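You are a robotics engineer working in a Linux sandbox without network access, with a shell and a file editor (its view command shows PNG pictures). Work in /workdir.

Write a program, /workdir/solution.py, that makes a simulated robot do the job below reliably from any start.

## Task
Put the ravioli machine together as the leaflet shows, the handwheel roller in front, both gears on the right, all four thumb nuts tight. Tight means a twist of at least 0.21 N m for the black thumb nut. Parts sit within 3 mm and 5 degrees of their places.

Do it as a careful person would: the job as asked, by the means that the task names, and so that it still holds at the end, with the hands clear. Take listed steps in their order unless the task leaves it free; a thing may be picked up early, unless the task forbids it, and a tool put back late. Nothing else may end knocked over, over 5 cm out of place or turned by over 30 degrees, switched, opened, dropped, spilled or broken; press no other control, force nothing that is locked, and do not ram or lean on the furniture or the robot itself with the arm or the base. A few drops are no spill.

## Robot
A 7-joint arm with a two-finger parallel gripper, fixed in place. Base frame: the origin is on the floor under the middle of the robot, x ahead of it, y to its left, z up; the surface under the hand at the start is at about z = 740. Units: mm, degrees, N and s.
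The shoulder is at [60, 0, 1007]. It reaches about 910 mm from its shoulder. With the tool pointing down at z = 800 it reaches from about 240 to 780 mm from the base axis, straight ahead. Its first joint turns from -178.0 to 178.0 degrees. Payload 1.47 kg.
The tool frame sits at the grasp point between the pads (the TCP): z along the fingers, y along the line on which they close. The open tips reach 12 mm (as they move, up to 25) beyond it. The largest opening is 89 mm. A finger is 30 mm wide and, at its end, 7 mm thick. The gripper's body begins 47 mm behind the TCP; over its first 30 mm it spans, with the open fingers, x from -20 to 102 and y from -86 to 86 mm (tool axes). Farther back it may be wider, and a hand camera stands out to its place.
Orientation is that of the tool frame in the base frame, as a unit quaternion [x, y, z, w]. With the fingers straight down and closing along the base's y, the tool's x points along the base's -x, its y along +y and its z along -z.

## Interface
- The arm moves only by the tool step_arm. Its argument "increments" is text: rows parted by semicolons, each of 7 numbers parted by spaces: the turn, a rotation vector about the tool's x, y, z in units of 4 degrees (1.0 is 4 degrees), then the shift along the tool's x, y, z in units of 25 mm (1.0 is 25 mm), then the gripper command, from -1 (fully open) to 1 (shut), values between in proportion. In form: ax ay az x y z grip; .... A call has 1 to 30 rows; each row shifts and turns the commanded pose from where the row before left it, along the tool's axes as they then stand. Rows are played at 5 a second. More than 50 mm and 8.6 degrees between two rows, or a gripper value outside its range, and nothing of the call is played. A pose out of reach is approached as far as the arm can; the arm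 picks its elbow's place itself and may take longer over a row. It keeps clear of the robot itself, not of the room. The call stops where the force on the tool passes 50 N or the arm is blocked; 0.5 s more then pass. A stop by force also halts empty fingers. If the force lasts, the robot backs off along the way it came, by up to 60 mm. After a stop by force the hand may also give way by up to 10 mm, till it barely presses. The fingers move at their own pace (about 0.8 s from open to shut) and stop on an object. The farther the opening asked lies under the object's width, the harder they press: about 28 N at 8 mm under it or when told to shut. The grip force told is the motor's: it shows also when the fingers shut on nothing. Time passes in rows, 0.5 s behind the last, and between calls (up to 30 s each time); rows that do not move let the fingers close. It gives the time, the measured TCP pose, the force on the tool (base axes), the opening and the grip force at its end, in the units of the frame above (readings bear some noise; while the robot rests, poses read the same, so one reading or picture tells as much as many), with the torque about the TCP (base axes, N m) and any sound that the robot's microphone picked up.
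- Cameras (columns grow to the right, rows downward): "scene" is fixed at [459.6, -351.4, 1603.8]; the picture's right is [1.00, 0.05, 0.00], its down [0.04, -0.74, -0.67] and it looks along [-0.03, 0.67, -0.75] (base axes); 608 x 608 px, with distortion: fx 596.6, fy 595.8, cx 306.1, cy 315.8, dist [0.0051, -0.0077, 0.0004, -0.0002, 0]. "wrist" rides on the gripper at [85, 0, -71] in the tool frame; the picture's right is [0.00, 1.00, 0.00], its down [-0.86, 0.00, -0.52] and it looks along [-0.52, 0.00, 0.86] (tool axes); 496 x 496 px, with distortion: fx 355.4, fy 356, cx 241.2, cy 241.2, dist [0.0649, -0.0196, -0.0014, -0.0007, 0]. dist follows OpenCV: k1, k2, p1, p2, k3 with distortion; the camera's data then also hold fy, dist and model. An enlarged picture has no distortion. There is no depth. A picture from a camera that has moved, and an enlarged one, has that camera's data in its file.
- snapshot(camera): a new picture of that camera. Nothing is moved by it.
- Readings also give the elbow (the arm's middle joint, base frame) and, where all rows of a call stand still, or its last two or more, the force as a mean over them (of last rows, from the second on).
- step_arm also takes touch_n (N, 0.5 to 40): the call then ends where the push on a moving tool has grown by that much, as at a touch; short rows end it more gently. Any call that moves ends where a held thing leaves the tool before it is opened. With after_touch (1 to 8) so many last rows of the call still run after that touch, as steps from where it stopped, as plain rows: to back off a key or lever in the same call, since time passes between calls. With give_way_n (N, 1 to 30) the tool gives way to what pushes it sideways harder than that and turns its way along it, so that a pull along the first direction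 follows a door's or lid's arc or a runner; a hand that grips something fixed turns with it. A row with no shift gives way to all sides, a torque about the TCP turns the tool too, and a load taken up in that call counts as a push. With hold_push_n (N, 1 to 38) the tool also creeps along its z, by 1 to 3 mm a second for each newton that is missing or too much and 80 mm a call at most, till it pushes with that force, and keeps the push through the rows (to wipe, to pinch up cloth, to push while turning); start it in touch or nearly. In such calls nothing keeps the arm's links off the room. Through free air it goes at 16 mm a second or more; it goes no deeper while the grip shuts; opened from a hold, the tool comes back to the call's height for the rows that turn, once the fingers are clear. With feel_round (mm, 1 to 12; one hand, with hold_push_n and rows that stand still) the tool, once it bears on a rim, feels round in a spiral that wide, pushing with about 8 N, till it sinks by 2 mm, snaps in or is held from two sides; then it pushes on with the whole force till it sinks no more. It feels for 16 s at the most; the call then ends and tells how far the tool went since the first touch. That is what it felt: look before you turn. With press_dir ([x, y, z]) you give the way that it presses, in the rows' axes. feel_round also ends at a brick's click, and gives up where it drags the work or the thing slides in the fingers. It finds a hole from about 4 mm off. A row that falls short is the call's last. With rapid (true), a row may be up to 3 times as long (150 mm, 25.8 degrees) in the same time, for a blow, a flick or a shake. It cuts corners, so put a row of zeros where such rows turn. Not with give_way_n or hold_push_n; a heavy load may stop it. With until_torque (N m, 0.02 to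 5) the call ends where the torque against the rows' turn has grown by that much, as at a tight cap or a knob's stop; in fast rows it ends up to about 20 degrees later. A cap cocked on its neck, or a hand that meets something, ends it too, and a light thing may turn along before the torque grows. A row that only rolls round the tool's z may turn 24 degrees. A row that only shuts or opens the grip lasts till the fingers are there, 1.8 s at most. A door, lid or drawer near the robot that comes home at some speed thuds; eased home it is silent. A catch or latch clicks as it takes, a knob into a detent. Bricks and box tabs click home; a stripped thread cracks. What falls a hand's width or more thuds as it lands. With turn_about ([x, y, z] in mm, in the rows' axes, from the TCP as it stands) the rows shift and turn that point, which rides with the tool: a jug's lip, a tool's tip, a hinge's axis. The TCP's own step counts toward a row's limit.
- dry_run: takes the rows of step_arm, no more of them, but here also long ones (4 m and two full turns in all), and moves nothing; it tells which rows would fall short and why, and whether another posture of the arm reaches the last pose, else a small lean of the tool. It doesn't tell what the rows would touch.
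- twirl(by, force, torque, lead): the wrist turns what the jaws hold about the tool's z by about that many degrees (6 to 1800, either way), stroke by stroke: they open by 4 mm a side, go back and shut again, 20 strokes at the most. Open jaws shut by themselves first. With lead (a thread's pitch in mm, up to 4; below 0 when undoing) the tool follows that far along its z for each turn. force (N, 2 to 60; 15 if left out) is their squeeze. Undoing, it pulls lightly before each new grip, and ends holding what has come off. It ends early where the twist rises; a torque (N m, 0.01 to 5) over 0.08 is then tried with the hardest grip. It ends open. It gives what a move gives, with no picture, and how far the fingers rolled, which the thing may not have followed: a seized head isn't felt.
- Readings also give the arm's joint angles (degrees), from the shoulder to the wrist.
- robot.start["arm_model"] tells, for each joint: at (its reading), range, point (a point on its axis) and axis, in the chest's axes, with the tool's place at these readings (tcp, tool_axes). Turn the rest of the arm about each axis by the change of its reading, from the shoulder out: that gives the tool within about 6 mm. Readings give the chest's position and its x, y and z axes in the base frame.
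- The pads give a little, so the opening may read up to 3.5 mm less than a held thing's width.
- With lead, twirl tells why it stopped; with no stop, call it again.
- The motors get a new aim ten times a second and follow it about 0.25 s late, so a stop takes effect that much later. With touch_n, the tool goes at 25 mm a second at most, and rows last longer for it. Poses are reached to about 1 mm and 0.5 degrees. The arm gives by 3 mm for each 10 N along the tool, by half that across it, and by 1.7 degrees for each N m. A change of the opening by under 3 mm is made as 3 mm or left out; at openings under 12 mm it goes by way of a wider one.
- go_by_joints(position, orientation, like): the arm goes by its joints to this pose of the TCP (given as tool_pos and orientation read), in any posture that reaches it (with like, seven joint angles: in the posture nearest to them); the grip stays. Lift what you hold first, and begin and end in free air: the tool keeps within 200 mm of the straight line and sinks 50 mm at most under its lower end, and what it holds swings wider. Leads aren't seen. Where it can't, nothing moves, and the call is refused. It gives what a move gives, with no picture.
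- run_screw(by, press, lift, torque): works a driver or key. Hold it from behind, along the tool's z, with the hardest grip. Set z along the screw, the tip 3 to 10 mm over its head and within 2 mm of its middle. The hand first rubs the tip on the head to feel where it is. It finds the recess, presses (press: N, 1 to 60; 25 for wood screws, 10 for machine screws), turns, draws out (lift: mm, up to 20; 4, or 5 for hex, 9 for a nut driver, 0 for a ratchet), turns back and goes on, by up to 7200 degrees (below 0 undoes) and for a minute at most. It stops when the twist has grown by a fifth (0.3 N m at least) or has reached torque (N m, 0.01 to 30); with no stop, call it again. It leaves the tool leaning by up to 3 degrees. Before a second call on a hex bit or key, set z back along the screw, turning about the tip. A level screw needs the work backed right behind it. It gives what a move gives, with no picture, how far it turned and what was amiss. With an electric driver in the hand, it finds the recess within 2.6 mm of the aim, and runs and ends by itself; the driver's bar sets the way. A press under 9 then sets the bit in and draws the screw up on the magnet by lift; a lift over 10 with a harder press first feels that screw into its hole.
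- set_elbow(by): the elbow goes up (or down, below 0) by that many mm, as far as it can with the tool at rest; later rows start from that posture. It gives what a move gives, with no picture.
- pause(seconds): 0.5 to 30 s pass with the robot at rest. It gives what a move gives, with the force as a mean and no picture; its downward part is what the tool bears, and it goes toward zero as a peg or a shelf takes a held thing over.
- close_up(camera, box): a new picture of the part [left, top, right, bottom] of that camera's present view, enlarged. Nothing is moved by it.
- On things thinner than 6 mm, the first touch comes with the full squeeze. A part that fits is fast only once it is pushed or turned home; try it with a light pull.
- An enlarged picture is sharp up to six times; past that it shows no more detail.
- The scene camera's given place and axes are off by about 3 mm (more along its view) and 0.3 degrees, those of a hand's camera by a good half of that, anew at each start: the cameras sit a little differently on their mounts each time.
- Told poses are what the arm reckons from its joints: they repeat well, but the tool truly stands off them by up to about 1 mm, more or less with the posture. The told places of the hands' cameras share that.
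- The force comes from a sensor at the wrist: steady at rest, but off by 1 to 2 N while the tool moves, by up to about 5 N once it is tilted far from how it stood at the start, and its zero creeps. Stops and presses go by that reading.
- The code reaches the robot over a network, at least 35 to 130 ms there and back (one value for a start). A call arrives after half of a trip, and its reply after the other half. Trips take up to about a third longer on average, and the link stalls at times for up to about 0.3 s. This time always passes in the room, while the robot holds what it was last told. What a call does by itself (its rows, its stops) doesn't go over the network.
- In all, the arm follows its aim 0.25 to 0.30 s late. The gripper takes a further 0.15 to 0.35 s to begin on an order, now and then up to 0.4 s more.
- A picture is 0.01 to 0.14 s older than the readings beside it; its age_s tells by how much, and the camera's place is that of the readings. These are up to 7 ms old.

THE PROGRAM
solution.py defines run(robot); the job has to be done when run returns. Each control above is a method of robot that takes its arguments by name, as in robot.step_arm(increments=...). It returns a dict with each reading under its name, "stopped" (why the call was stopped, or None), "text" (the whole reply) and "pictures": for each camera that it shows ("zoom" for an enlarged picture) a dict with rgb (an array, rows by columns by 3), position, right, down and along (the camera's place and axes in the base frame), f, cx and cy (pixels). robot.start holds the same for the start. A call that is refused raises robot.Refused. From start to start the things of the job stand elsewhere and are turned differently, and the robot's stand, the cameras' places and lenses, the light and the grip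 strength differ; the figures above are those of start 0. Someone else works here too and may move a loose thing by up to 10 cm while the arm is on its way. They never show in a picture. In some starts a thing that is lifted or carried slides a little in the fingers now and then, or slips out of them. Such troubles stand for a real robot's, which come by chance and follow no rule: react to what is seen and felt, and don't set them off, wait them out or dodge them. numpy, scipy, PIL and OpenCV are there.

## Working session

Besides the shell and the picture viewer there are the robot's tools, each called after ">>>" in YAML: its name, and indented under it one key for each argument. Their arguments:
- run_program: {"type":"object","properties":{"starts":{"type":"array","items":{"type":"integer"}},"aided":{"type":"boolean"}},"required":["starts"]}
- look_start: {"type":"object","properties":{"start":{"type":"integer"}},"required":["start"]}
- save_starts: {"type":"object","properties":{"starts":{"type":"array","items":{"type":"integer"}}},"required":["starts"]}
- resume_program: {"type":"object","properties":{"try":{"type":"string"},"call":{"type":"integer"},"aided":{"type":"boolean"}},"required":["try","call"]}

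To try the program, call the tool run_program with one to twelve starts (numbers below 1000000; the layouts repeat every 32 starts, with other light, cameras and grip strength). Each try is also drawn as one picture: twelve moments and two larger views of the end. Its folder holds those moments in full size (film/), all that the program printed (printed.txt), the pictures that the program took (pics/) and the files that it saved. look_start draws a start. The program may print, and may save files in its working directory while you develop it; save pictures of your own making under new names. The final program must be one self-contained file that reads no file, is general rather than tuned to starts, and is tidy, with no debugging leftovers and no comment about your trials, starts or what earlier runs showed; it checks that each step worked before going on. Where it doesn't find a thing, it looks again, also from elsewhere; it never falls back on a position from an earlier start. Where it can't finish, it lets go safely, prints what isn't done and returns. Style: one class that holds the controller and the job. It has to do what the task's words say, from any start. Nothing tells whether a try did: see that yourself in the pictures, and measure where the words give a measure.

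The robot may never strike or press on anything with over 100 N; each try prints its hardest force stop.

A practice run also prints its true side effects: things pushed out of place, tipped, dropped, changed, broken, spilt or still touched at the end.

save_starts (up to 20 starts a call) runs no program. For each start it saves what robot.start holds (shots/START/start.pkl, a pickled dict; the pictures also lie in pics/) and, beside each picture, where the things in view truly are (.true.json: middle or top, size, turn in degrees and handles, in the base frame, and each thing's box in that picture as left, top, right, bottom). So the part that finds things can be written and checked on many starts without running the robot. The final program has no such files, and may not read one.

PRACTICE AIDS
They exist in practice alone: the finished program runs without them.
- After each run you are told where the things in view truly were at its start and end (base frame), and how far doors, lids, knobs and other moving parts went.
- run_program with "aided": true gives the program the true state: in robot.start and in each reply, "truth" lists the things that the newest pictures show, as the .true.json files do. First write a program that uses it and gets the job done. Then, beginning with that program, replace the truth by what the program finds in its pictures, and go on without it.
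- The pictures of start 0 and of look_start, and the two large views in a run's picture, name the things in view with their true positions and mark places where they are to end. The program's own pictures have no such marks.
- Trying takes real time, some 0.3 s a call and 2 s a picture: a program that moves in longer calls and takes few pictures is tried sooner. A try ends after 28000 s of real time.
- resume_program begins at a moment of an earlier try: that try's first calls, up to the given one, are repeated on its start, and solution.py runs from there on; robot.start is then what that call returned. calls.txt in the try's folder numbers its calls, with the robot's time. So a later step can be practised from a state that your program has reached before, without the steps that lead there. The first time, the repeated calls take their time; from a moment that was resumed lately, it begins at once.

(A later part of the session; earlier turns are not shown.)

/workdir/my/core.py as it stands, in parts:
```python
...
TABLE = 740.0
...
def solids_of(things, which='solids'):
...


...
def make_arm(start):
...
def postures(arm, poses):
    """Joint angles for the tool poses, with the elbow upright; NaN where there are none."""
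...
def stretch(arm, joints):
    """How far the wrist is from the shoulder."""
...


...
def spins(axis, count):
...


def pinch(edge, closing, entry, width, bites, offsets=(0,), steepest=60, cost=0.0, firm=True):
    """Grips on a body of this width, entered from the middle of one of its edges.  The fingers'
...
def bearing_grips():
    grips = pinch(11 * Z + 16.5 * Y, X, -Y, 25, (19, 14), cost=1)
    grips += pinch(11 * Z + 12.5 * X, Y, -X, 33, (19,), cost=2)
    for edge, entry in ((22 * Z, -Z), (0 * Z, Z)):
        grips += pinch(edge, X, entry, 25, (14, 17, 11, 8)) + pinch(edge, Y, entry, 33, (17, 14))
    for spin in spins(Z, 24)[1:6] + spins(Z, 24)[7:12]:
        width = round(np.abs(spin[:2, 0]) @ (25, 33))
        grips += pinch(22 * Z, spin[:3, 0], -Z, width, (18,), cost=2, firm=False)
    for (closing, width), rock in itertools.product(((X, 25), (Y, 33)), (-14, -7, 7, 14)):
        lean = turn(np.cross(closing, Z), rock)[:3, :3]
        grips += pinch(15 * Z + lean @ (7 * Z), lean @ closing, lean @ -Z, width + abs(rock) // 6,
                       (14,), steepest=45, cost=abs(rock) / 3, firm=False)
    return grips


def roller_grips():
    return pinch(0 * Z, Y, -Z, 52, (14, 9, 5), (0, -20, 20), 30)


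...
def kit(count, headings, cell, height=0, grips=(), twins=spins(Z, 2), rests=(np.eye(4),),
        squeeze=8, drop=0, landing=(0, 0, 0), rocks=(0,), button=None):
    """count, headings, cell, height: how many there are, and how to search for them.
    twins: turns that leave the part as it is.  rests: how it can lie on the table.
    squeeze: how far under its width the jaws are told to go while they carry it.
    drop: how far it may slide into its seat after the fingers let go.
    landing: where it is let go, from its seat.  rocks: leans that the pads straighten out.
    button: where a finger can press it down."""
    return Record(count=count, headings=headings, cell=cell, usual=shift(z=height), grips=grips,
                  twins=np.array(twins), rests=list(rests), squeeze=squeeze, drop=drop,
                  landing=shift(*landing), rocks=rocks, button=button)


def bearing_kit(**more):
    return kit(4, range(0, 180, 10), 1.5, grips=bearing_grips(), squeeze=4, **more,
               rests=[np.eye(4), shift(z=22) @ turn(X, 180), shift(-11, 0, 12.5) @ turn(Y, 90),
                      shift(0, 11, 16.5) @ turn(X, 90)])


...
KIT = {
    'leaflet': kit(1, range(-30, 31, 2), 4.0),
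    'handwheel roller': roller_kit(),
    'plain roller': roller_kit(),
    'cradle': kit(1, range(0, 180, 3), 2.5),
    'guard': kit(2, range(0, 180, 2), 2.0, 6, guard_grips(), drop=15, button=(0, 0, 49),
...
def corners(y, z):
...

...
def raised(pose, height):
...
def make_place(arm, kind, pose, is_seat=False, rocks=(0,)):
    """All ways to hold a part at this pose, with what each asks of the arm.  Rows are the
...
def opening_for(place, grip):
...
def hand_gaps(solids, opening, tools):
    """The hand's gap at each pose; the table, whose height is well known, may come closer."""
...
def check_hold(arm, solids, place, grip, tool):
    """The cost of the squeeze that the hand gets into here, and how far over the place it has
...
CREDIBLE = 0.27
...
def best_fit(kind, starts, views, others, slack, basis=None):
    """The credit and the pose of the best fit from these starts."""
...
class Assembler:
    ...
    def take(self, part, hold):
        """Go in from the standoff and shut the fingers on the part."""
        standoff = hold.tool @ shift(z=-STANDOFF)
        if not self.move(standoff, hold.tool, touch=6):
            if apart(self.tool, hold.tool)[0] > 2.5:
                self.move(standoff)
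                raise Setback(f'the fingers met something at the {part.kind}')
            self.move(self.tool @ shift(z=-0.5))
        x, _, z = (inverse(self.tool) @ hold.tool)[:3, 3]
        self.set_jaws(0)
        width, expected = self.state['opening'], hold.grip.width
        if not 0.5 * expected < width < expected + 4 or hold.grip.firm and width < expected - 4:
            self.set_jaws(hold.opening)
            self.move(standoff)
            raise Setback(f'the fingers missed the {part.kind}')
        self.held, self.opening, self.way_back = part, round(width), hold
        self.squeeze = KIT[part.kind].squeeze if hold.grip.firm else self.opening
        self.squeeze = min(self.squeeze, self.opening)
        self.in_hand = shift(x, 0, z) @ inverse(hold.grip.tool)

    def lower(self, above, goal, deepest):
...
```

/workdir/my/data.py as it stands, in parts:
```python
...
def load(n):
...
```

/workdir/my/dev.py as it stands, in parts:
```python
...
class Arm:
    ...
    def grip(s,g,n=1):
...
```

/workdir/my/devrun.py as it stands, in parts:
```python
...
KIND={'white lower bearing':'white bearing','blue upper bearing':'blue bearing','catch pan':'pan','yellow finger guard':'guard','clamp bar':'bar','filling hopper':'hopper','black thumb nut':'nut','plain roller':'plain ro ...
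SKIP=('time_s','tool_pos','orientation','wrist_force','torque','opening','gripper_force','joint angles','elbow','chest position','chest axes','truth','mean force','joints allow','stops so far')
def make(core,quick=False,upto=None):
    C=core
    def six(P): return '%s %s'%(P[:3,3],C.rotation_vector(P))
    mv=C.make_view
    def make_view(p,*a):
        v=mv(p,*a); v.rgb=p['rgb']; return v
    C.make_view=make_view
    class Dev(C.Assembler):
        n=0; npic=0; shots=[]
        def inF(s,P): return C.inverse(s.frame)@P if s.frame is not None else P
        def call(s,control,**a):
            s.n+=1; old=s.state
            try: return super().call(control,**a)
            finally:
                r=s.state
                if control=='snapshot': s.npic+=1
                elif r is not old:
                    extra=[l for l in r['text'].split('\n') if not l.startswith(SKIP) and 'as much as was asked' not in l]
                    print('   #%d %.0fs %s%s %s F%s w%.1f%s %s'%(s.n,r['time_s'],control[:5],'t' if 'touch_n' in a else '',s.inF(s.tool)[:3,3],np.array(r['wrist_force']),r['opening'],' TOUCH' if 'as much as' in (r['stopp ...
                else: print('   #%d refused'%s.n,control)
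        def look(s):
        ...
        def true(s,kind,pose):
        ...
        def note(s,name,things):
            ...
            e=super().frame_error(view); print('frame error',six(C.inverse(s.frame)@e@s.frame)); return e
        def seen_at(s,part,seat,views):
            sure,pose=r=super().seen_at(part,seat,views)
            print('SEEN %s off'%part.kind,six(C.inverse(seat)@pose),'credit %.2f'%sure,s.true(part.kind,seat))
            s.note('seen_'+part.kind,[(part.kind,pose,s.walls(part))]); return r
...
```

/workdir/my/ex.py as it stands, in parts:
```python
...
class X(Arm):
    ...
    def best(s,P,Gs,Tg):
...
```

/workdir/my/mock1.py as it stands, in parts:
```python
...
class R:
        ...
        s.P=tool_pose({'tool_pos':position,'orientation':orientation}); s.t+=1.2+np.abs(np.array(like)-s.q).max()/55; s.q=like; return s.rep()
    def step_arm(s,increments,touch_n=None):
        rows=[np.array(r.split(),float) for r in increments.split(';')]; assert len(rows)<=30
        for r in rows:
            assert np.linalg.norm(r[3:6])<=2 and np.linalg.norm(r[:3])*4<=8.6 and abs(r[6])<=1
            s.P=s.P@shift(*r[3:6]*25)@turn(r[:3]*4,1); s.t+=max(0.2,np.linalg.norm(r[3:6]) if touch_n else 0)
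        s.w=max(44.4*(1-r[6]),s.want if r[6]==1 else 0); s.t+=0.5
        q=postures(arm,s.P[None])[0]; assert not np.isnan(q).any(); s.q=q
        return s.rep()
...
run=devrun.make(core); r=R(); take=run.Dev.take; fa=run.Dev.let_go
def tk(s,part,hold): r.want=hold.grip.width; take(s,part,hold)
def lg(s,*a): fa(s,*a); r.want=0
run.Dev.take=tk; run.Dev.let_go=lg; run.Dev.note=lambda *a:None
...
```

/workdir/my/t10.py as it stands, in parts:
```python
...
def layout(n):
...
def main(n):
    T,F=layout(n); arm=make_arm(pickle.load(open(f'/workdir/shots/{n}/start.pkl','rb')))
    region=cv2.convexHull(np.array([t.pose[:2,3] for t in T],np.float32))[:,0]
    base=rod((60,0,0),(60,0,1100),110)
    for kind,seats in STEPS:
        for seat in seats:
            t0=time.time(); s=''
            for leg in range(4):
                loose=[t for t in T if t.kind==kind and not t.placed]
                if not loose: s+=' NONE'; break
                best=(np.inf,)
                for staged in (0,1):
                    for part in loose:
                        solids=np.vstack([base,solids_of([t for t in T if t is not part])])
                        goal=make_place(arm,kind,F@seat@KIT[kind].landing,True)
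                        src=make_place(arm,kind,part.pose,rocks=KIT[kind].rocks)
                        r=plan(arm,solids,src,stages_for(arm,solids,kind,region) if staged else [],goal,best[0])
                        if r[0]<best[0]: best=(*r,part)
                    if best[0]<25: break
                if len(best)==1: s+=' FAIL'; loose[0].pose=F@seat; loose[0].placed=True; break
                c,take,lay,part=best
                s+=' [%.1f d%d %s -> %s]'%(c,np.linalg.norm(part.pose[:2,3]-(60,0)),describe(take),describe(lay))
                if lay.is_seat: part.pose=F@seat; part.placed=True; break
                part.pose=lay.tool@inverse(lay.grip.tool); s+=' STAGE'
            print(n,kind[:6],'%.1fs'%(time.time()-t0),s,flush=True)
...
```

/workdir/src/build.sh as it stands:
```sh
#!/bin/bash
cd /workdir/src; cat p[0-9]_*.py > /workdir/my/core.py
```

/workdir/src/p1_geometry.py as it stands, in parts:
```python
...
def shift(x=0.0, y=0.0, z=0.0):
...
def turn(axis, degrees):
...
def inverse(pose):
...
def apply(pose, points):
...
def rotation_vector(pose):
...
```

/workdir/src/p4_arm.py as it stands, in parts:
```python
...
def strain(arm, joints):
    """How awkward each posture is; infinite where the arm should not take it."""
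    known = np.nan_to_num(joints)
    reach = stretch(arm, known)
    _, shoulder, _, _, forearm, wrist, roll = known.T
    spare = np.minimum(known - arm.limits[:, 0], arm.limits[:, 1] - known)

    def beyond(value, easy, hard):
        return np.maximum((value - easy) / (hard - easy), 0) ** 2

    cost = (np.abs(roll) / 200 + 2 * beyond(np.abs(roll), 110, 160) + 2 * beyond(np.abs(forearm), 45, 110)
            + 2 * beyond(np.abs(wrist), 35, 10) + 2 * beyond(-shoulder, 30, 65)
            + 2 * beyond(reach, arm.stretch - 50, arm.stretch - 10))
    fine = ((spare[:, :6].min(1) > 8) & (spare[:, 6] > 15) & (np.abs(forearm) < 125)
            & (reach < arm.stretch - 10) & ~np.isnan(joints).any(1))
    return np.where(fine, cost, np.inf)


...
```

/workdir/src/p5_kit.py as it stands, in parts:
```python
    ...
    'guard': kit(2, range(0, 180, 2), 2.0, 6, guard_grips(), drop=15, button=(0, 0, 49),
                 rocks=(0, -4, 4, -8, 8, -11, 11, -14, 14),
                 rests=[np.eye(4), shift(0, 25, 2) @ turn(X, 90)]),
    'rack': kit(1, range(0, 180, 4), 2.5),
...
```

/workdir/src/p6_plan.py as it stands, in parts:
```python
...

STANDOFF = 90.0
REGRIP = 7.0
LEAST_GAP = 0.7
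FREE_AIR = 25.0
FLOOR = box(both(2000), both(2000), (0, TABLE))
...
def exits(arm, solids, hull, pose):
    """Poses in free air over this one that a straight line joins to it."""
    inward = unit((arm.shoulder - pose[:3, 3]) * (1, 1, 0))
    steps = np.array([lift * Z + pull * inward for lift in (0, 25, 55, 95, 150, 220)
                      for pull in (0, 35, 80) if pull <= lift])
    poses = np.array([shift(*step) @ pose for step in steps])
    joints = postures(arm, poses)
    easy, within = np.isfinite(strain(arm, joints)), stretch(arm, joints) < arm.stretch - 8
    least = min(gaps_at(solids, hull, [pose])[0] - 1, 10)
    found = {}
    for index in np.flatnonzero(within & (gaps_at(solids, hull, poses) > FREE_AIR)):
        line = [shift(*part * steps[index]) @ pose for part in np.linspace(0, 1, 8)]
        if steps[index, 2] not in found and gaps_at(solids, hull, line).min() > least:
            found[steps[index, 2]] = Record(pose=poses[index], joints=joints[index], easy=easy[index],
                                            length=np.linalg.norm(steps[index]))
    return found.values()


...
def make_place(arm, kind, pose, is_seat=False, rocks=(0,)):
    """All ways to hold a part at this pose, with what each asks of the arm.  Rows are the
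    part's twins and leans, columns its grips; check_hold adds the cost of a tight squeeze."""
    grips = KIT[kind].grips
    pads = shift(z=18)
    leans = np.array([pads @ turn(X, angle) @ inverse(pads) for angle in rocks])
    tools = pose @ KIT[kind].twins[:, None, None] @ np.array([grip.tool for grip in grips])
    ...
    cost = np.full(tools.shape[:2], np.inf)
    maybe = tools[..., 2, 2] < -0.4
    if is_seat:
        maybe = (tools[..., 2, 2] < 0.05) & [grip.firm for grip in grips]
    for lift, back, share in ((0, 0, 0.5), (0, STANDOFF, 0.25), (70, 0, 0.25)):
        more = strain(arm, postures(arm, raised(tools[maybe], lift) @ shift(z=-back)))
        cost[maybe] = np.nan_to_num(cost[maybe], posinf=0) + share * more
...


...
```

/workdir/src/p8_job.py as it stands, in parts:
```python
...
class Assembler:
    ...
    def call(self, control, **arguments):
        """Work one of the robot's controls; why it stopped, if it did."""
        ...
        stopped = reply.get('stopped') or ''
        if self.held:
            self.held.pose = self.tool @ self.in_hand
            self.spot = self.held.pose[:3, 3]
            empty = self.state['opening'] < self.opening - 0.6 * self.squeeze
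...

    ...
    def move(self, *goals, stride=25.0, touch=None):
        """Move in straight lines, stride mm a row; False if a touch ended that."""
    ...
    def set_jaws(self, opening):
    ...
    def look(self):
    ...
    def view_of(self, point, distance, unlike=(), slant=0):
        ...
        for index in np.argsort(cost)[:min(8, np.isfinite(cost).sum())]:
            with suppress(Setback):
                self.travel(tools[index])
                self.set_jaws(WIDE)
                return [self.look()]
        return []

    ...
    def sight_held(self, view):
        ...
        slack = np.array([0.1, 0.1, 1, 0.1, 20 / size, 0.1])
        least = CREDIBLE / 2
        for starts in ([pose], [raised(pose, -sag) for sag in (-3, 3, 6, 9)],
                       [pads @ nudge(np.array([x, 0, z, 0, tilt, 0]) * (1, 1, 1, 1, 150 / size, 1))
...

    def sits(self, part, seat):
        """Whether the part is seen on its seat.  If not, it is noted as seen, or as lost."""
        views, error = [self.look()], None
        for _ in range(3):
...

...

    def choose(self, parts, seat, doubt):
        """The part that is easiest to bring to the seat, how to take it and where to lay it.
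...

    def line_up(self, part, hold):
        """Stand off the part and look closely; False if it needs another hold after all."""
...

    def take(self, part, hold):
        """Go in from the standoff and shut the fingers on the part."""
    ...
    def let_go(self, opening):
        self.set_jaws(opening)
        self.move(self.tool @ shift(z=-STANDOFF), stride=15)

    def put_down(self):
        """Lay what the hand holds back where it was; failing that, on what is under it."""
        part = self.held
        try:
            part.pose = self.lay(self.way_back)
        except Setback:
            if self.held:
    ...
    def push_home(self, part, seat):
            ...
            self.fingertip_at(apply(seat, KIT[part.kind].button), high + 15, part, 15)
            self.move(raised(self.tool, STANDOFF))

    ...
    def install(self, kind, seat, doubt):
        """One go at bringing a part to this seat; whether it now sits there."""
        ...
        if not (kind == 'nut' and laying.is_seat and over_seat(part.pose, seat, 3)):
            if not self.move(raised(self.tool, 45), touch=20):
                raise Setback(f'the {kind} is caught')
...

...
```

```bash
cd /workdir/src; python3 - <<'E'
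def sub(path,a,b,cnt=1):
    s=open(path).read(); assert a in s,(path,a); open(path,'w').write(s.replace(a,b,cnt))
s=open('p8_job.py').read()
a=s.index("        least = CREDIBLE / 2\n"); b=s.index("    def sits(")
s=s[:a]+'''        slid = [raised(pads @ turn(Y, tilt / size) @ inverse(pads) @ pose, -sag)
                for sag in (-3, 0, 3, 6, 9) for tilt in (-180, 0, 180)]
        least = CREDIBLE / 2
        for starts in ([pose], slid):
            sure, seen = best_fit(kind, starts, [view], others, slack, pads)
            if sure > least:
                least, self.held.pose, self.in_hand = 1.3 * sure, seen, inverse(self.tool) @ seen

'''+s[b:]
open('p8_job.py','w').write(s)
sub('p8_job.py','''            if self.held:
                self.move(raised(self.tool, TABLE - self.tool[2, 3]), stride=5, touch=6)
''','''            with suppress(Setback):
                if self.held:
                    self.move(raised(self.tool, TABLE - self.tool[2, 3]), stride=5, touch=6)
''')
sub('p8_job.py',"views, error = [self.look()], None","views = [self.look()]")
sub('../my/mock1.py',"def step_arm(s,increments,touch_n=None):","def step_arm(s,increments,touch_n=None,**k):")
sub('../my/mock1.py',"s.want if r[6]==1 else 0","s.want")
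sub('../my/mock1.py',"def tk(s,part,hold): r.want=hold.grip.width; take(s,part,hold)","def tk(s,part,hold): r.want=hold.grip.width; take(s,part,hold)\nfor t in T: t.pushed=False")
sub('../my/t10.py',"if best[0]<25: break","if best[0]<14: break")
s=open('../my/devrun.py').read()
a=s.index('        def choose(s'); b=s.index('        def line_up(s')
s=s[:a]+'''        def install(s,kind,seat,doubt):
            keep={k:v for k,v in vars(s).items() if k not in('robot','last')}; keep['state']={k:v for k,v in s.state.items() if k!='pictures'}
            pickle.dump(keep,open('state_%03d.pkl'%s.n,'wb'))
            return super().install(kind,seat,doubt)
        def recover(s,kind,seat):
            s.call('snapshot',camera='scene')
            T=[t for t in s.state.get('truth') or [] if KIND.get(t['name'])==kind]
            print('RECOVER spot',C.apply(C.inverse(s.frame),s.spot),'truth',' '.join('%s/%s'%(C.apply(C.inverse(s.frame),t['centre']).round().astype(int),t['tilt']) for t in T))
            super().recover(kind,seat)
        def choose(s,parts,seat,doubt):
            t=time.process_time(); a,b,part=r=super().choose(parts,seat,doubt)
            print('== #%d %s -> %s  from %s w%d c%.1f tilt%.0f | %s drop %.1f tilt%.0f (%.0fs cpu)'%(s.n,part.kind,s.inF(seat)[:3,3],s.inF(part.pose)[:3,3],a.grip.width,a.grip.cost,np.degrees(np.arccos(min(1,-a.tool[2,2]))),'seat' if b.is_seat else 'STAGE',b.drop,np.degrees(np.arccos(min(1,-b.tool[2,2]))),time.process_time()-t))
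            return r
'''+s[b:]
a=s.index('        def seen_at(s'); 
s=s[:a]+'''        def sits(s,part,seat):
            if part.kind=='nut' and s.skipped: part.pose,part.placed=seat,True; return True
            sf=C.seat_fit
            def seat_fit(kind,at,views,others):
                sure,pose=r=sf(kind,at,views,others)
                print('SEEN%d %s off'%(len(views),kind),six(C.inverse(at)@pose),'credit %.2f'%sure,s.true(kind,seat))
                s.note('seen_'+kind,[(kind,pose,others)]); return r
            C.seat_fit=seat_fit
            try: return super().sits(part,seat)
            finally: C.seat_fit=sf
        def tighten(s):
            s.skipped=sum(t.kind=='nut' and t.placed for t in s.things)>=4-quick
            if not s.skipped: return super().tighten()
            s.held=None; return True
    def run(robot):
        with open('log.txt','w',buffering=1) as f, contextlib.redirect_stdout(f):
            t=time.time()
            if resume:
                d=Dev.__new__(Dev); vars(d).update(pickle.load(open(resume,'rb'))); d.robot=robot; d.state={**d.state,**robot.start}
            else: d=Dev(robot)
            try: (then or Dev.assemble)(d)
            except Exception: traceback.print_exc(file=f)
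            print('END robot %.0fs wall %.0fs'%(d.state['time_s'],time.time()-t))
            pickle.dump(d.shots,open('shots.pkl','wb'))
    run.Dev=Dev
    return run
'''
s=s.replace("def make(core,quick=False,upto=None):","def make(core,quick=0,resume=None,then=None):")
s=s.replace("else: print('   #%d refused'%s.n,control)","else: s.n-=1; print('REFUSED',control,np.array(a.get('like',[])),'from',np.array(s.state['joint angles']))")
s=s.replace("'t' if 'touch_n' in a else ''","'t' if 'touch_n' in a else 'FEEL' if 'feel_round' in a else ''")
open('../my/devrun.py','w').write(s)
E
sh build.sh; cd ../my; (python3 mock1.py 10; grep -E "^==|Setback|END|Error|File" /tmp/mock/log.txt | cut -c1-150)
```

```text
== #21 pan -> [-0.0  0.0  8.0]  from [ 410.5 -104.5   -0.0] w3 c0.0 tilt0 | seat drop 0.0 tilt0 (0s cpu)
== #43 white bearing -> [-85.0  26.5  76.0]  from [-328.3  -98.2    0.0] w25 c0.0 tilt0 | seat drop 0.0 tilt0 (1s cpu)
== #57 white bearing -> [-85.0 -26.5  76.0]  from [-383.7 -150.4    0.0] w25 c0.0 tilt0 | seat drop 0.0 tilt0 (1s cpu)
== #70 white bearing -> [85.0 26.5 76.0]  from [-464.8  -76.6    0.0] w25 c0.8 tilt15 | seat drop 0.0 tilt15 (0s cpu)
== #84 white bearing -> [ 85.0 -26.5  76.0]  from [-132.9  128.6    0.0] w41 c2.8 tilt15 | STAGE drop 0.0 tilt15 (11s cpu)
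== #98 white bearing -> [ 85.0 -26.5  76.0]  from [ 367.6 -111.9    0.0] w25 c0.0 tilt0 | seat drop 0.0 tilt0 (0s cpu)
== #111 plain roller -> [-0.0 26.5 98.0]  from [-299.5   81.5   36.0] w52 c0.8 tilt17 | seat drop 0.0 tilt21 (1s cpu)
== #127 handwheel roller -> [ -0.0 -26.5  98.0]  from [-302.9    1.1   36.0] w52 c0.0 tilt15 | seat drop 0.0 tilt67 (1s cpu)
== #142 blue bearing -> [-85.0  26.5  98.0]  from [-443.8 -183.9   -0.0] w25 c1.0 tilt0 | seat drop 0.0 tilt0 (1s cpu)
== #156 blue bearing -> [-85.0 -26.5  98.0]  from [-196.2  -90.3    0.0] w25 c1.0 tilt0 | seat drop 4.0 tilt0 (2s cpu)
== #170 blue bearing -> [85.0 26.5 98.0]  from [-137.6  -93.5    0.0] w33 c0.8 tilt15 | STAGE drop 0.0 tilt15 (21s cpu)
== #184 blue bearing -> [85.0 26.5 98.0]  from [-304.2 -182.2    0.0] w25 c1.0 tilt0 | seat drop 16.0 tilt0 (1s cpu)
== #198 blue bearing -> [ 85.0 -26.5  98.0]  from [-211.3  152.5    0.0] w33 c1.7 tilt30 | STAGE drop 0.0 tilt30 (10s cpu)
== #212 blue bearing -> [ 85.0 -26.5  98.0]  from [-410.3 -182.1    0.0] w25 c1.0 tilt0 | seat drop 16.0 tilt0 (1s cpu)
== #225 guard -> [-0.0 60.0 68.0]  from [297.0  58.2   6.0] w4 c0.5 tilt8 | seat drop 12.0 tilt0 (4s cpu)
== #239 guard -> [ -0.0 -60.0  68.0]  from [315.9  93.6   6.0] w4 c5.0 tilt33 | STAGE drop 0.0 tilt30 (7s cpu)
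== #252 guard -> [ -0.0 -60.0  68.0]  from [-215.8 -129.2    0.0] w4 c0.5 tilt0 | seat drop 12.0 tilt0 (2s cpu)
== #265 bar -> [-85.0   0.0 120.0]  from [255.8 -96.8   0.0] w24 c0.0 tilt0 | seat drop 0.0 tilt0 (0s cpu)
== #279 bar -> [ 85.0   0.0 120.0]  from [ 132.5 -109.8    0.0] w24 c0.8 tilt15 | seat drop 0.0 tilt15 (0s cpu)
Setback: no nut lies where the hand can take it.
Setback: no nut lies where the hand can take it.
Setback: no nut lies where the hand can take it.
Setback: no nut lies where the hand can take it.
Setback: no nut lies where the hand can take it.
Setback: no nut lies where the hand can take it.
Setback: no nut lies where the hand can take it.
Setback: no nut lies where the hand can take it.
Setback: no nut lies where the hand can take it.
Setback: no nut lies where the hand can take it.
Setback: no nut lies where the hand can take it.
Setback: no nut lies where the hand can take it.
  File "/workdir/my/devrun.py", line 101, in run
  File "/workdir/my/core.py", line 1704, in assemble
  File "/workdir/my/core.py", line 1690, in fill
    raise Setback(f'a {kind} could not be put in')
core.Setback: a nut could not be put in
END robot 580s wall 355s
```

```bash
cd /workdir/my; cat > t14.py <<'E'
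from t10 import *
for n in range(16):
    T,F=layout(n); arm=make_arm(pickle.load(open(f'/workdir/shots/{n}/start.pkl','rb')))
    out=[]
    for seat in corners(60,132):
        p=make_place(arm,'nut',F@seat@KIT['nut'].landing,True)
        tool=p.tools[0,0]
        st=[stretch(arm,np.nan_to_num(postures(arm,raised(tool,h)[None])))[0] for h in (0,40,90)]
        out.append('%.1f %s'%(p.cost.min(),np.array(st).round().astype(int)))
    print(n,'%.0f'%arm.stretch,*out)
E
python3 t14.py
```

```text
0 649 0.1 [574 585 603] 0.0 [462 476 498] 0.1 [562 574 592] 0.1 [448 462 485]
1 649 0.0 [513 526 545] 0.0 [403 420 444] 0.1 [498 511 531] 0.1 [385 402 428]
2 649 1.0 [610 621 638] 0.1 [495 509 529] inf [624 635 636] 0.0 [512 525 545]
3 649 0.0 [527 540 559] 0.0 [417 433 457] 0.1 [515 528 548] 0.1 [402 419 443]
4 649 0.1 [515 528 548] 0.1 [401 418 443] 0.0 [531 544 563] 0.0 [422 437 461]
5 649 0.1 [467 482 503] 0.1 [356 375 402] 0.0 [480 494 515] 0.0 [372 390 416]
6 649 0.0 [513 526 545] 0.0 [403 420 444] 0.1 [498 512 532] 0.1 [386 403 428]
7 649 inf [613 624 641] 0.1 [498 512 532] inf [615 626 643] 0.1 [501 514 535]
8 649 0.1 [566 578 596] 0.1 [453 467 490] 0.1 [568 580 598] 0.1 [455 470 492]
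9 649 0.1 [518 531 551] 0.1 [406 422 447] 0.1 [520 533 553] 0.1 [408 425 449]
10 649 inf [614 625 642] 0.1 [499 513 533] inf [616 627 644] 0.1 [502 515 535]
11 649 0.1 [550 562 581] 0.1 [437 452 475] 0.1 [550 562 581] 0.1 [437 452 475]
12 649 0.0 [538 550 569] 0.0 [430 445 469] 0.7 [605 617 634] 0.1 [510 523 543]
13 649 0.0 [527 539 559] 0.0 [416 432 456] 0.1 [515 528 548] 0.1 [402 419 443]
14 649 0.1 [514 527 547] 0.1 [401 417 442] 0.0 [530 542 562] 0.0 [420 436 460]
15 649 0.1 [502 516 536] 0.1 [391 408 433] 0.1 [503 516 536] 0.1 [391 408 434]
```

```bash
cd /workdir/src; python3 - <<'E'
def sub(path,a,b,cnt=1):
    s=open(path).read(); assert a in s,(path,a); open(path,'w').write(s.replace(a,b,cnt))
sub('p6_plan.py','''    maybe = tools[..., 2, 2] < -0.4
    if is_seat:
        maybe = (tools[..., 2, 2] < 0.05) & [grip.firm for grip in grips]
    for lift, back, share in ((0, 0, 0.5), (0, STANDOFF, 0.25), (70, 0, 0.25)):
''','''    maybe, away, over = tools[..., 2, 2] < -0.4, STANDOFF, LIFT
    if is_seat:
        maybe = (tools[..., 2, 2] < 0.05) & [grip.firm for grip in grips]
        away, over = RETREATS[-1], min(70, TABLE + 165 - pose[2, 3])
    for lift, back, share in ((0, 0, 0.5), (0, away, 0.25), (over, 0, 0.25)):
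''')
sub('p6_plan.py','STANDOFF = 90.0\n','STANDOFF = 90.0\nRETREATS = (STANDOFF, 60.0, 35.0)\nLIFT = 45.0\n')
sub('p6_plan.py','arm.stretch - 8','arm.stretch - 5')
sub('p4_arm.py','(reach < arm.stretch - 10)','(reach < arm.stretch - 6)')
sub('p8_job.py','''        self.set_jaws(opening)
        self.move(self.tool @ shift(z=-STANDOFF), stride=15)
''','''        self.set_jaws(opening)
        self.back_off()

    def back_off(self):
        """Draw the hand back along the fingers, as far as the arm's reach allows."""
        goals = np.array([self.tool @ shift(z=-back) for back in RETREATS])
        fine = stretch(self.arm, postures(self.arm, goals)) < self.arm.stretch - 10
        self.move(goals[fine.argmax() if fine.any() else -1], stride=15)
''')
sub('p8_job.py','self.move(raised(self.tool, STANDOFF))','self.back_off()')
sub('p8_job.py','raised(self.tool, 45)','raised(self.tool, LIFT)')
sub('p5_kit.py','-14, 14),\n','-14, 14, -17, 17),\n')
E
sh build.sh; cd ../my; (for n in 2 7; do python3 t10.py $n; done > /tmp/a.txt &  for n in 10 12; do python3 t10.py $n; done > /tmp/b.txt; wait); cat /tmp/a.txt /tmp/b.txt | grep -E "STAGE|FAIL|guard|nut|hopper|roller|handwh" | cut -c1-200
```

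```text
2 white  11.0s  FAIL
2 handwh 0.7s  [1.1 d671 w52 c0.0 tilt7 drop0 -> w52 c0.0 tilt67 drop0]
2 blue b 13.4s  [16.5 d562 w38 c3.7 tilt30 drop0 -> w38 c3.7 tilt29 drop0] STAGE [5.1 d509 w25 c1.0 tilt0 drop0 -> w25 c1.0 tilt0 drop16]
2 guard 9.5s  [5.9 d695 w4 c0.5 tilt0 drop0 -> w4 c0.5 tilt0 drop12]
2 guard 5.0s  [8.7 d734 w4 c1.3 tilt15 drop0 -> w4 c1.3 tilt14 drop12]
2 nut 0.7s  [0.9 d457 w27 c0.0 tilt0 drop0 -> w27 c0.0 tilt0 drop0]
2 nut 0.5s  [0.7 d459 w27 c0.0 tilt0 drop0 -> w27 c0.0 tilt0 drop0]
2 nut 0.3s  [1.8 d441 w27 c0.0 tilt0 drop0 -> w27 c0.0 tilt0 drop0]
7 handwh 0.6s  [1.0 d713 w52 c0.0 tilt14 drop0 -> w52 c0.0 tilt67 drop0]
7 guard 6.8s  [4.8 d666 w4 c0.5 tilt0 drop0 -> w4 c0.5 tilt0 drop12]
7 guard 4.8s  [5.6 d703 w4 c1.3 tilt14 drop0 -> w4 c1.3 tilt15 drop12]
7 nut 0.6s  [0.9 d589 w27 c0.0 tilt0 drop0 -> w27 c0.0 tilt0 drop0]
7 nut 0.5s  [0.7 d458 w27 c0.0 tilt0 drop0 -> w27 c0.0 tilt0 drop0]
7 nut 0.4s  [1.3 d444 w27 c0.0 tilt0 drop0 -> w27 c0.0 tilt0 drop0]
7 nut 0.2s  [1.8 d504 w27 c0.0 tilt0 drop0 -> w27 c0.0 tilt0 drop0]
7 hopper 0.5s  [2.6 d668 w3 c2.0 tilt0 drop0 -> w3 c2.0 tilt0 drop0]
10 white  11.4s  [12.4 d746 w41 c2.8 tilt14 drop0 -> w41 c2.8 tilt15 drop0] STAGE [0.5 d621 w25 c0.0 tilt0 drop0 -> w25 c0.0 tilt0 drop0]
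10 handwh 0.7s  [1.0 d676 w52 c0.0 tilt14 drop0 -> w52 c0.0 tilt67 drop0]
10 blue b 23.7s  [13.8 d530 w33 c0.8 tilt15 drop0 -> w33 c0.8 tilt14 drop0] STAGE [5.1 d518 w25 c1.0 tilt0 drop0 -> w25 c1.0 tilt0 drop16]
10 blue b 12.0s  [15.0 d786 w33 c1.7 tilt29 drop0 -> w33 c1.7 tilt29 drop0] STAGE [5.0 d585 w25 c1.0 tilt0 drop0 -> w25 c1.0 tilt0 drop16]
10 guard 4.4s  [9.5 d732 w4 c0.5 tilt8 drop0 -> w4 c0.5 tilt0 drop12]
10 guard 3.4s  [13.2 d772 w4 c0.5 tilt14 drop0 -> w4 c0.5 tilt0 drop12]
10 nut 0.7s  [1.0 d424 w27 c0.0 tilt0 drop0 -> w27 c0.0 tilt0 drop0]
10 nut 0.5s  [0.6 d414 w27 c0.0 tilt0 drop0 -> w27 c0.0 tilt0 drop0]
10 nut 0.4s  [1.4 d447 w27 c0.0 tilt0 drop0 -> w27 c0.0 tilt0 drop0]
10 nut 0.2s  [3.7 d486 w27 c0.0 tilt0 drop0 -> w27 c0.0 tilt0 drop0]
10 hopper 0.4s  [2.5 d701 w3 c2.0 tilt0 drop0 -> w3 c2.0 tilt0 drop0]
12 white  12.5s  [10.0 d648 w33 c0.0 tilt0 drop0 -> w33 c0.0 tilt0 drop0] STAGE [0.7 d681 w25 c0.0 tilt0 drop0 -> w25 c0.0 tilt0 drop0]
12 handwh 1.1s  [2.8 d492 w52 c1.8 tilt16 drop0 -> w52 c1.8 tilt75 drop0]
12 guard 5.3s  [6.6 d771 w4 c2.2 tilt30 drop0 -> w4 c2.2 tilt30 drop12]
12 guard 3.2s  [7.6 d800 w4 c3.0 tilt45 drop0 -> w4 c3.0 tilt44 drop12]
12 nut 0.6s  [0.5 d494 w27 c0.0 tilt0 drop0 -> w27 c0.0 tilt0 drop0]
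12 nut 0.4s  [0.6 d459 w27 c0.0 tilt0 drop0 -> w27 c0.0 tilt0 drop0]
12 nut 0.3s  [0.9 d356 w27 c0.0 tilt0 drop0 -> w27 c0.0 tilt0 drop0]
12 nut 0.2s  [0.8 d377 w27 c0.0 tilt0 drop0 -> w27 c0.0 tilt0 drop0]
12 hopper 0.1s  [5.8 d854 w3 c3.5 tilt45 drop0 -> w3 c3.5 tilt45 drop0]/workdir/my/t10.py:13: RuntimeWarning: invalid value encountered in arccos
  z=h.tool[:3,2]; return 'w%d c%.1f tilt%d drop%d'%(h.grip.width,h.grip.cost,np.degrees(np.arccos(-z[2])),h.drop)
Traceback (most recent call last):
  File "/workdir/my/t10.py", line 40, in <module>
    for n in map(int,sys.argv[1:]): main(n)
                                    ~~~~^^^
  File "/workdir/my/t10.py", line 35, in main
    s+=' [%.1f d%d %s -> %s]'%(c,np.linalg.norm(part.pose[:2,3]-(60,0)),describe(take),describe(lay))
                                                                        ~~~~~~~~^^^^^^
  File "/workdir/my/t10.py", line 13, in describe
    z=h.tool[:3,2]; return 'w%d c%.1f tilt%d drop%d'%(h.grip.width,h.grip.cost,np.degrees(np.arccos(-z[2])),h.drop)
                           ~~~~~~~~~~~~~~~~~~~~~~~~~^~~~~~~~~~~~~~~~~~~~~~~~~~~~~~~~~~~~~~~~~~~~~~~~~~~~~~~~~~~~~~~
ValueError: cannot convert float NaN to integer
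```

```bash
cd /workdir/my; sed -i 's/np.arccos(-z\[2\])/np.arccos(min(1,-z[2]))/' t10.py; cat > t15.py <<'E'
from t10 import *
T,F=layout(2); arm=make_arm(pickle.load(open(f'/workdir/shots/2/start.pkl','rb')))
W=[t for t in T if t.kind=='white bearing']; part=max(W,key=lambda t:(inverse(F)@t.pose)[1,3]); P=inverse(F)@part.pose
print(P[:3,3],rotation_vector(P),part.pose[:3,3])
for t in T:
    if t.kind=='pan': t.pose=F@shift(z=8)
solids=solids_of([t for t in T if t is not part])
G=[];L=[]
for spin,rock,bite in itertools.product(range(0,180,15),(0,-5,5,-10,10,-15,15),(14,11,17)):
    c=turn(Z,spin)[:3,0]; w=round(np.abs(c[:2])@(25,33)); lean=turn(np.cross(c,Z),rock)[:3,:3]
    g=pinch(15*Z+lean@(7*Z),lean@c,lean@-Z,w+abs(rock)//6,(bite,),firm=False); G+=g; L+=[(spin,rock,bite,p) for p in range(-60,61,15) for f in (0,1)]
KIT['white bearing'].grips=G
pl=make_place(arm,'white bearing',part.pose)
for key in zip(*np.nonzero(np.isfinite(pl.cost[:1]))):
    if hand_gaps(solids,opening_for(pl,G[key[1]]),[pl.tools[key]])[0]>LEAST_GAP:
        c,_=check_hold(arm,solids,pl,G[key[1]],pl.tools[key])
        if np.isfinite(c): print(L[key[1]],'%.1f %.1f'%(pl.cost[key],c),end=' | ')
E
python3 t15.py
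```

```text
[-78.9 121.9   0. ] [ -0.    0.  125.1] [561.6 530.1 740. ]
(15, 5, 14, 0) 3.6 1.9 | (15, 5, 11, 0) 3.6 1.2 | (15, 5, 17, 0) 3.6 2.5 | (15, 10, 11, 0) 2.5 3.4 | (150, -10, 14, -30) 1.9 1.1 | (150, -10, 14, -30) 2.3 1.1 | (150, -10, 11, -30) 1.9 1.3 | (150, -10, 11, -30) 2.2 1.3 | (150, -10, 17, -30) 2.0 2.3 | (150, -10, 17, -30) 2.3 2.4 | (150, -15, 14, -30) 0.6 2.5 | (150, -15, 14, -30) 1.2 2.5 | (150, -15, 11, -30) 0.6 2.8 | (150, -15, 11, -30) 1.2 2.8 | (165, -10, 14, -15) 2.2 0.6 | (165, -10, 14, -15) 2.6 3.8 | (165, -10, 11, -15) 2.1 0.6 | (165, -10, 11, -15) 2.6 3.8 | (165, -10, 17, -15) 2.2 1.8 | (165, -10, 17, -15) 2.6 3.7 | (165, -15, 14, -15) 1.3 2.1 | (165, -15, 11, -15) 1.3 1.8 | 
```

```bash
cd /workdir/src; python3 - <<'E'
def sub(path,a,b,cnt=1):
    s=open(path).read(); assert a in s,(path,a); open(path,'w').write(s.replace(a,b,cnt))
s=open('p5_kit.py').read()
a=s.index("    for spin in spins(Z, 24)[1:6]"); b=s.index("def roller_grips")
s=s[:a]+'''    for spin in spins(Z, 24)[:12]:
        width = round(np.abs(spin[:2, 0]) @ (25, 33))
        grips += pinch(22 * Z, spin[:3, 0], -Z, width, (18, 13), cost=2, firm=False)
    return grips


'''+s[b:]
open('p5_kit.py','w').write(s)
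sub('p5_kit.py',"squeeze=4, **more,\n","squeeze=4, **more,\n               rocks=(0, -5, 5, -10, 10, -15, 15),\n")
sub('p5_kit.py',"rocks: leans that the pads straighten out.","rocks: how the pads may lean to it.")
sub('p6_plan.py','''    if is_seat:
        maybe = (''','''    stays_cocked = [grip.firm and grip.width > 10 for grip in grips]
    maybe[len(KIT[kind].twins):, stays_cocked] = False
    if is_seat:
        maybe = (''')
sub('p8_job.py','''        self.squeeze = KIT[part.kind].squeeze if hold.grip.firm else self.opening
        self.squeeze = min(self.squeeze, self.opening)
        self.in_hand = shift(x, 0, z) @ inverse(hold.grip.tool)
''','''        self.squeeze, self.in_hand = self.opening, inverse(self.tool) @ part.pose
        if hold.grip.firm:
            self.squeeze = min(KIT[part.kind].squeeze, self.opening)
            self.in_hand = shift(x, 0, z) @ inverse(hold.grip.tool)
''')
E
sh build.sh; cd ../my; python3 t10.py 2 | cut -c1-200 | grep -E "STAGE|FAIL|nut|hopper"; cd ..; cat > solution.py <<'E'
import sys; sys.path.insert(0,'/workdir/my')
import core, devrun
run = devrun.make(core, quick=3)
E
```

```text
2 white  17.2s  [18.2 d729 w33 c2.0 tilt4 drop0 -> w33 c2.0 tilt0 drop0] STAGE [0.6 d611 w25 c0.0 tilt0 drop0 -> w25 c0.0 tilt0 drop0]
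2 blue b 15.6s  [16.5 d562 w38 c3.7 tilt30 drop0 -> w38 c3.7 tilt29 drop0] STAGE [5.1 d509 w25 c1.0 tilt0 drop0 -> w25 c1.0 tilt0 drop16]
2 nut 0.6s  [0.9 d457 w27 c0.0 tilt0 drop0 -> w27 c0.0 tilt0 drop0]
2 nut 0.5s  [0.7 d459 w27 c0.0 tilt0 drop0 -> w27 c0.0 tilt0 drop0]
2 nut 0.3s  [1.8 d441 w27 c0.0 tilt0 drop0 -> w27 c0.0 tilt0 drop0]
2 nut 7.7s  [9.4 d487 w27 c0.8 tilt15 drop0 -> w27 c0.8 tilt14 drop0] STAGE [0.5 d517 w27 c0.0 tilt0 drop0 -> w27 c0.0 tilt0 drop0]
2 hopper 0.1s  [6.1 d869 w3 c3.5 tilt45 drop0 -> w3 c3.5 tilt45 drop0]
```

>>> run_program:
  starts: [2,10,12,0]
  aided: true

```text
start 2: the program ran to its end; ended at 309 s after 126 calls; force stops 0; side effects: none; picture: runs/024_start2/film.png
truly, at the start (base frame, mm): white lower bearing middle [146.0, 460.0, 751.0], turned -90.0 degrees; blue upper bearing middle [189.0, 774.0, 751.0], turned -9.0 degrees; white lower bearing middle [236.0, 586.0, 751.0], turned -163.0 degrees; blue upper bearing middle [247.0, 487.0, 751.0], turned -19.0 degrees; white lower bearing middle [347.0, 488.0, 751.0], turned 145.0 degrees; blue upper bearing middle [395.0, 453.0, 751.0], turned -136.0 degrees; white lower bearing middle [560.0, 531.0, 751.0], turned 80.0 degrees; blue upper bearing middle [144.0, 596.0, 751.0], turned -85.0 degrees; handwheel roller middle [366.0, 600.0, 776.0], turned -35.0 degrees; plain roller middle [424.0, 657.0, 776.0], turned -35.0 degrees; catch pan middle [694.0, 23.0, 750.0], turned 171.0 degrees; yellow finger guard middle [731.0, 183.0, 771.0], turned -60.0 degrees; clamp bar middle [518.0, 239.0, 754.0], turned -129.0 degrees; yellow finger guard middle [765.0, 203.0, 771.0], turned -60.0 degrees; clamp bar middle [568.0, 128.0, 754.0],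 turned -46.0 degrees; filling hopper middle [880.0, 287.0, 772.0], turned 60.0 degrees
truly, at the end (base frame, mm): white lower bearing middle [610.0, 347.0, 827.0], turned -45.0 degrees; blue upper bearing middle [189.0, 774.0, 751.0], turned -9.0 degrees; white lower bearing middle [452.0, 430.0, 827.0], turned 135.0 degrees; blue upper bearing middle [247.0, 487.0, 751.0], turned -19.0 degrees; white lower bearing middle [490.0, 468.0, 827.0], turned 135.0 degrees; blue upper bearing middle [395.0, 453.0, 751.0], turned -136.0 degrees; white lower bearing middle [558.0, 532.0, 751.0], turned 94.0 degrees; blue upper bearing middle [144.0, 596.0, 751.0], turned -85.0 degrees; handwheel roller middle [366.0, 600.0, 776.0], turned -35.0 degrees; plain roller middle [424.0, 657.0, 776.0], turned -35.0 degrees; catch pan middle [531.0, 388.0, 758.0], turned 134.0 degrees; yellow finger guard middle [731.0, 183.0, 771.0], turned -60.0 degrees; clamp bar middle [518.0, 239.0, 754.0], turned -129.0 degrees; yellow finger guard middle [765.0, 203.0, 771.0], turned -60.0 degrees; clamp bar middle [568.0, 128.0, 754.0], turned -46.0 degrees; filling hopper middle [880.0, 287.0, 772.0], turned 60.0 degrees

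start 10: the program ran to its end; ended at 704 s after 262 calls; force stops 0; side effects: none; picture: runs/024_start10/film.png
truly, at the start (base frame, mm): white lower bearing middle [193.0, 587.0, 751.0], turned 151.0 degrees; blue upper bearing middle [292.0, 500.0, 751.0], turned 114.0 degrees; white lower bearing middle [112.0, 699.0, 751.0], turned -15.0 degrees; blue upper bearing middle [331.0, 456.0, 751.0], turned 168.0 degrees; white lower bearing middle [117.0, 590.0, 751.0], turned -96.0 degrees; blue upper bearing middle [453.0, 682.0, 751.0], turned -95.0 degrees; white lower bearing middle [492.0, 609.0, 751.0], turned -153.0 degrees; blue upper bearing middle [51.0, 608.0, 751.0], turned -18.0 degrees; handwheel roller middle [277.0, 645.0, 776.0], turned -48.0 degrees; plain roller middle [345.0, 689.0, 776.0], turned -48.0 degrees; catch pan middle [711.0, 59.0, 750.0], turned 41.0 degrees; yellow finger guard middle [746.0, 256.0, 771.0], turned -73.0 degrees; clamp bar middle [510.0, 253.0, 754.0], turned 50.0 degrees; yellow finger guard middle [784.0, 268.0, 771.0], turned -73.0 degrees; clamp bar middle [607.0, 175.0, 754.0], turned -45.0 degrees; filling hopper middle [655.0, 370.0, 772.0], turned 51.0 degrees
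truly, at the end (base frame, mm): blue upper bearing middle [416.0, 466.0, 849.0], turned 135.0 degrees; blue upper bearing middle [454.0, 503.0, 849.0], turned -45.0 degrees; handwheel roller middle [471.0, 411.0, 838.0], turned -45.0 degrees; plain roller middle [519.0, 438.0, 838.0], turned -45.0 degrees; yellow finger guard middle [537.0, 467.0, 833.0], turned 135.0 degrees; clamp bar middle [510.0, 253.0, 754.0], turned 50.0 degrees; yellow finger guard middle [748.0, 298.0, 771.0], turned -110.0 degrees; clamp bar middle [607.0, 175.0, 754.0], turned -45.0 degrees; filling hopper middle [655.0, 370.0, 772.0], turned 51.0 degrees; black thumb nut middle [345.0, 395.0, 749.0], turned -59.0 degrees; black thumb nut middle [411.0, 277.0, 749.0], turned -64.0 degrees; black thumb nut middle [432.0, 205.0, 749.0], turned 5.0 degrees; slotted block middle [729.0, 302.0, 749.0], turned -110.0 degrees; leaflet middle [750.0, 607.0, 873.0], turned -40.0 degrees; sausage calzone middle [1044.0, 129.0, 750.0], turned 49.0 degrees

start 12: the program ran to its end; ended at 879 s after 363 calls; force stops 0; side effects: none; picture: runs/024_start12/film.png
truly, at the start (base frame, mm): white lower bearing middle [212.0, 374.0, 751.0], turned -77.0 degrees; blue upper bearing middle [300.0, 228.0, 751.0], turned -7.0 degrees; white lower bearing middle [376.0, 266.0, 751.0], turned 106.0 degrees; blue upper bearing middle [148.0, 358.0, 751.0], turned -63.0 degrees; white lower bearing middle [620.0, 327.0, 751.0], turned 79.0 degrees; blue upper bearing middle [356.0, 124.0, 751.0], turned -111.0 degrees; white lower bearing middle [476.0, 289.0, 751.0], turned -59.0 degrees; blue upper bearing middle [485.0, 110.0, 751.0], turned 103.0 degrees; handwheel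 roller middle [347.0, 402.0, 776.0], turned -46.0 degrees; plain roller middle [415.0, 447.0, 776.0], turned -46.0 degrees; catch pan middle [820.0, -230.0, 750.0], turned -35.0 degrees; yellow finger guard middle [830.0, -50.0, 771.0], turned -49.0 degrees; clamp bar middle [652.0, 11.0, 754.0], turned -49.0 degrees; yellow finger guard middle [860.0, -24.0, 771.0], turned -49.0 degrees; clamp bar middle [662.0, -70.0, 754.0], turned 123.0 degrees; filling hopper middle [914.0, 24.0, 772.0], turned -46.0 degrees
truly, at the end (base frame, mm): blue upper bearing middle [329.0, 230.0, 757.0], turned -16.0 degrees; white lower bearing middle [560.0, 255.0, 827.0], turned 135.0 degrees; blue upper bearing middle [560.0, 256.0, 849.0], turned -45.0 degrees; white lower bearing middle [643.0, 98.0, 827.0], turned -45.0 degrees; blue upper bearing middle [522.0, 218.0, 849.0], turned -46.0 degrees; white lower bearing middle [680.0, 135.0, 827.0], turned -45.0 degrees; blue upper bearing middle [680.0, 136.0, 849.0], turned 135.0 degrees; handwheel roller middle [577.0, 163.0, 838.0], turned -45.0 degrees; plain roller middle [626.0, 190.0, 838.0], turned -45.0 degrees; catch pan middle [601.0, 178.0, 758.0], turned -45.0 degrees; yellow finger guard middle [830.0, -50.0, 771.0], turned -49.0 degrees; clamp bar middle [652.0, 11.0, 754.0], turned -49.0 degrees; yellow finger guard middle [860.0, -24.0, 771.0], turned -49.0 degrees; clamp bar middle [662.0, -70.0, 754.0], turned 123.0 degrees; filling hopper middle [914.0, 24.0, 772.0], turned -46.0 degrees; black thumb nut middle [409.0, 67.0, 749.0], turned -41.0 degrees

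start 0: the program ran to its end; ended at 678 s after 158 calls; force stops 0; side effects: none; picture: runs/024_start0/film.png
truly, at the start (base frame, mm): white lower bearing middle [93.0, 587.0, 751.0], turned -107.0 degrees; blue upper bearing middle [166.0, 387.0, 751.0], turned -83.0 degrees; blue upper bearing middle [6.0, 636.0, 751.0], turned -54.0 degrees; white lower bearing middle [14.0, 748.0, 751.0], turned 5.0 degrees; blue upper bearing middle [213.0, 555.0, 751.0], turned 25.0 degrees; white lower bearing middle [61.0, 515.0, 751.0], turned 107.0 degrees; handwheel roller middle [201.0, 660.0, 776.0], turned -44.0 degrees; plain roller middle [267.0, 708.0, 776.0], turned -44.0 degrees; catch pan middle [602.0, 72.0, 750.0], turned -54.0 degrees; yellow finger guard middle [665.0, 202.0, 771.0], turned -52.0 degrees; clamp bar middle [429.0, 281.0, 754.0], turned 58.0 degrees; yellow finger guard middle [696.0, 227.0, 771.0], turned -52.0 degrees; clamp bar middle [531.0, 181.0, 754.0], turned -54.0 degrees; filling hopper middle [626.0, 422.0, 772.0], turned 133.0 degrees; black thumb nut middle [190.0, 500.0, 749.0], turned -165.0 degrees; black thumb nut middle [243.0, 391.0, 749.0], turned -70.0 degrees
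truly, at the end (base frame, mm): white lower bearing middle [345.0, 466.0, 827.0], turned 135.0 degrees; white lower bearing middle [466.0, 346.0, 827.0], turned 135.0 degrees; white lower bearing middle [503.0, 383.0, 827.0], turned -45.0 degrees; blue upper bearing middle [213.0, 555.0, 751.0], turned 25.0 degrees; white lower bearing middle [383.0, 503.0, 827.0], turned 135.0 degrees; blue upper bearing middle [319.0, 765.0, 751.0], turned -55.0 degrees; handwheel roller middle [400.0, 411.0, 838.0], turned -45.0 degrees; plain roller middle [449.0, 438.0, 838.0], turned -45.0 degrees; catch pan middle [424.0, 426.0, 758.0], turned 135.0 degrees; yellow finger guard middle [665.0, 202.0, 771.0], turned -52.0 degrees; clamp bar middle [429.0, 281.0, 754.0], turned 58.0 degrees; yellow finger guard middle [696.0, 227.0, 771.0], turned -52.0 degrees; clamp bar middle [531.0, 181.0, 754.0], turned -54.0 degrees; filling hopper middle [626.0, 422.0, 772.0], turned 133.0 degrees; black thumb nut middle [190.0, 500.0, 749.0], turned -165.0 degrees; black thumb nut middle [297.0, 307.0, 749.0], turned -33.0 degrees
```

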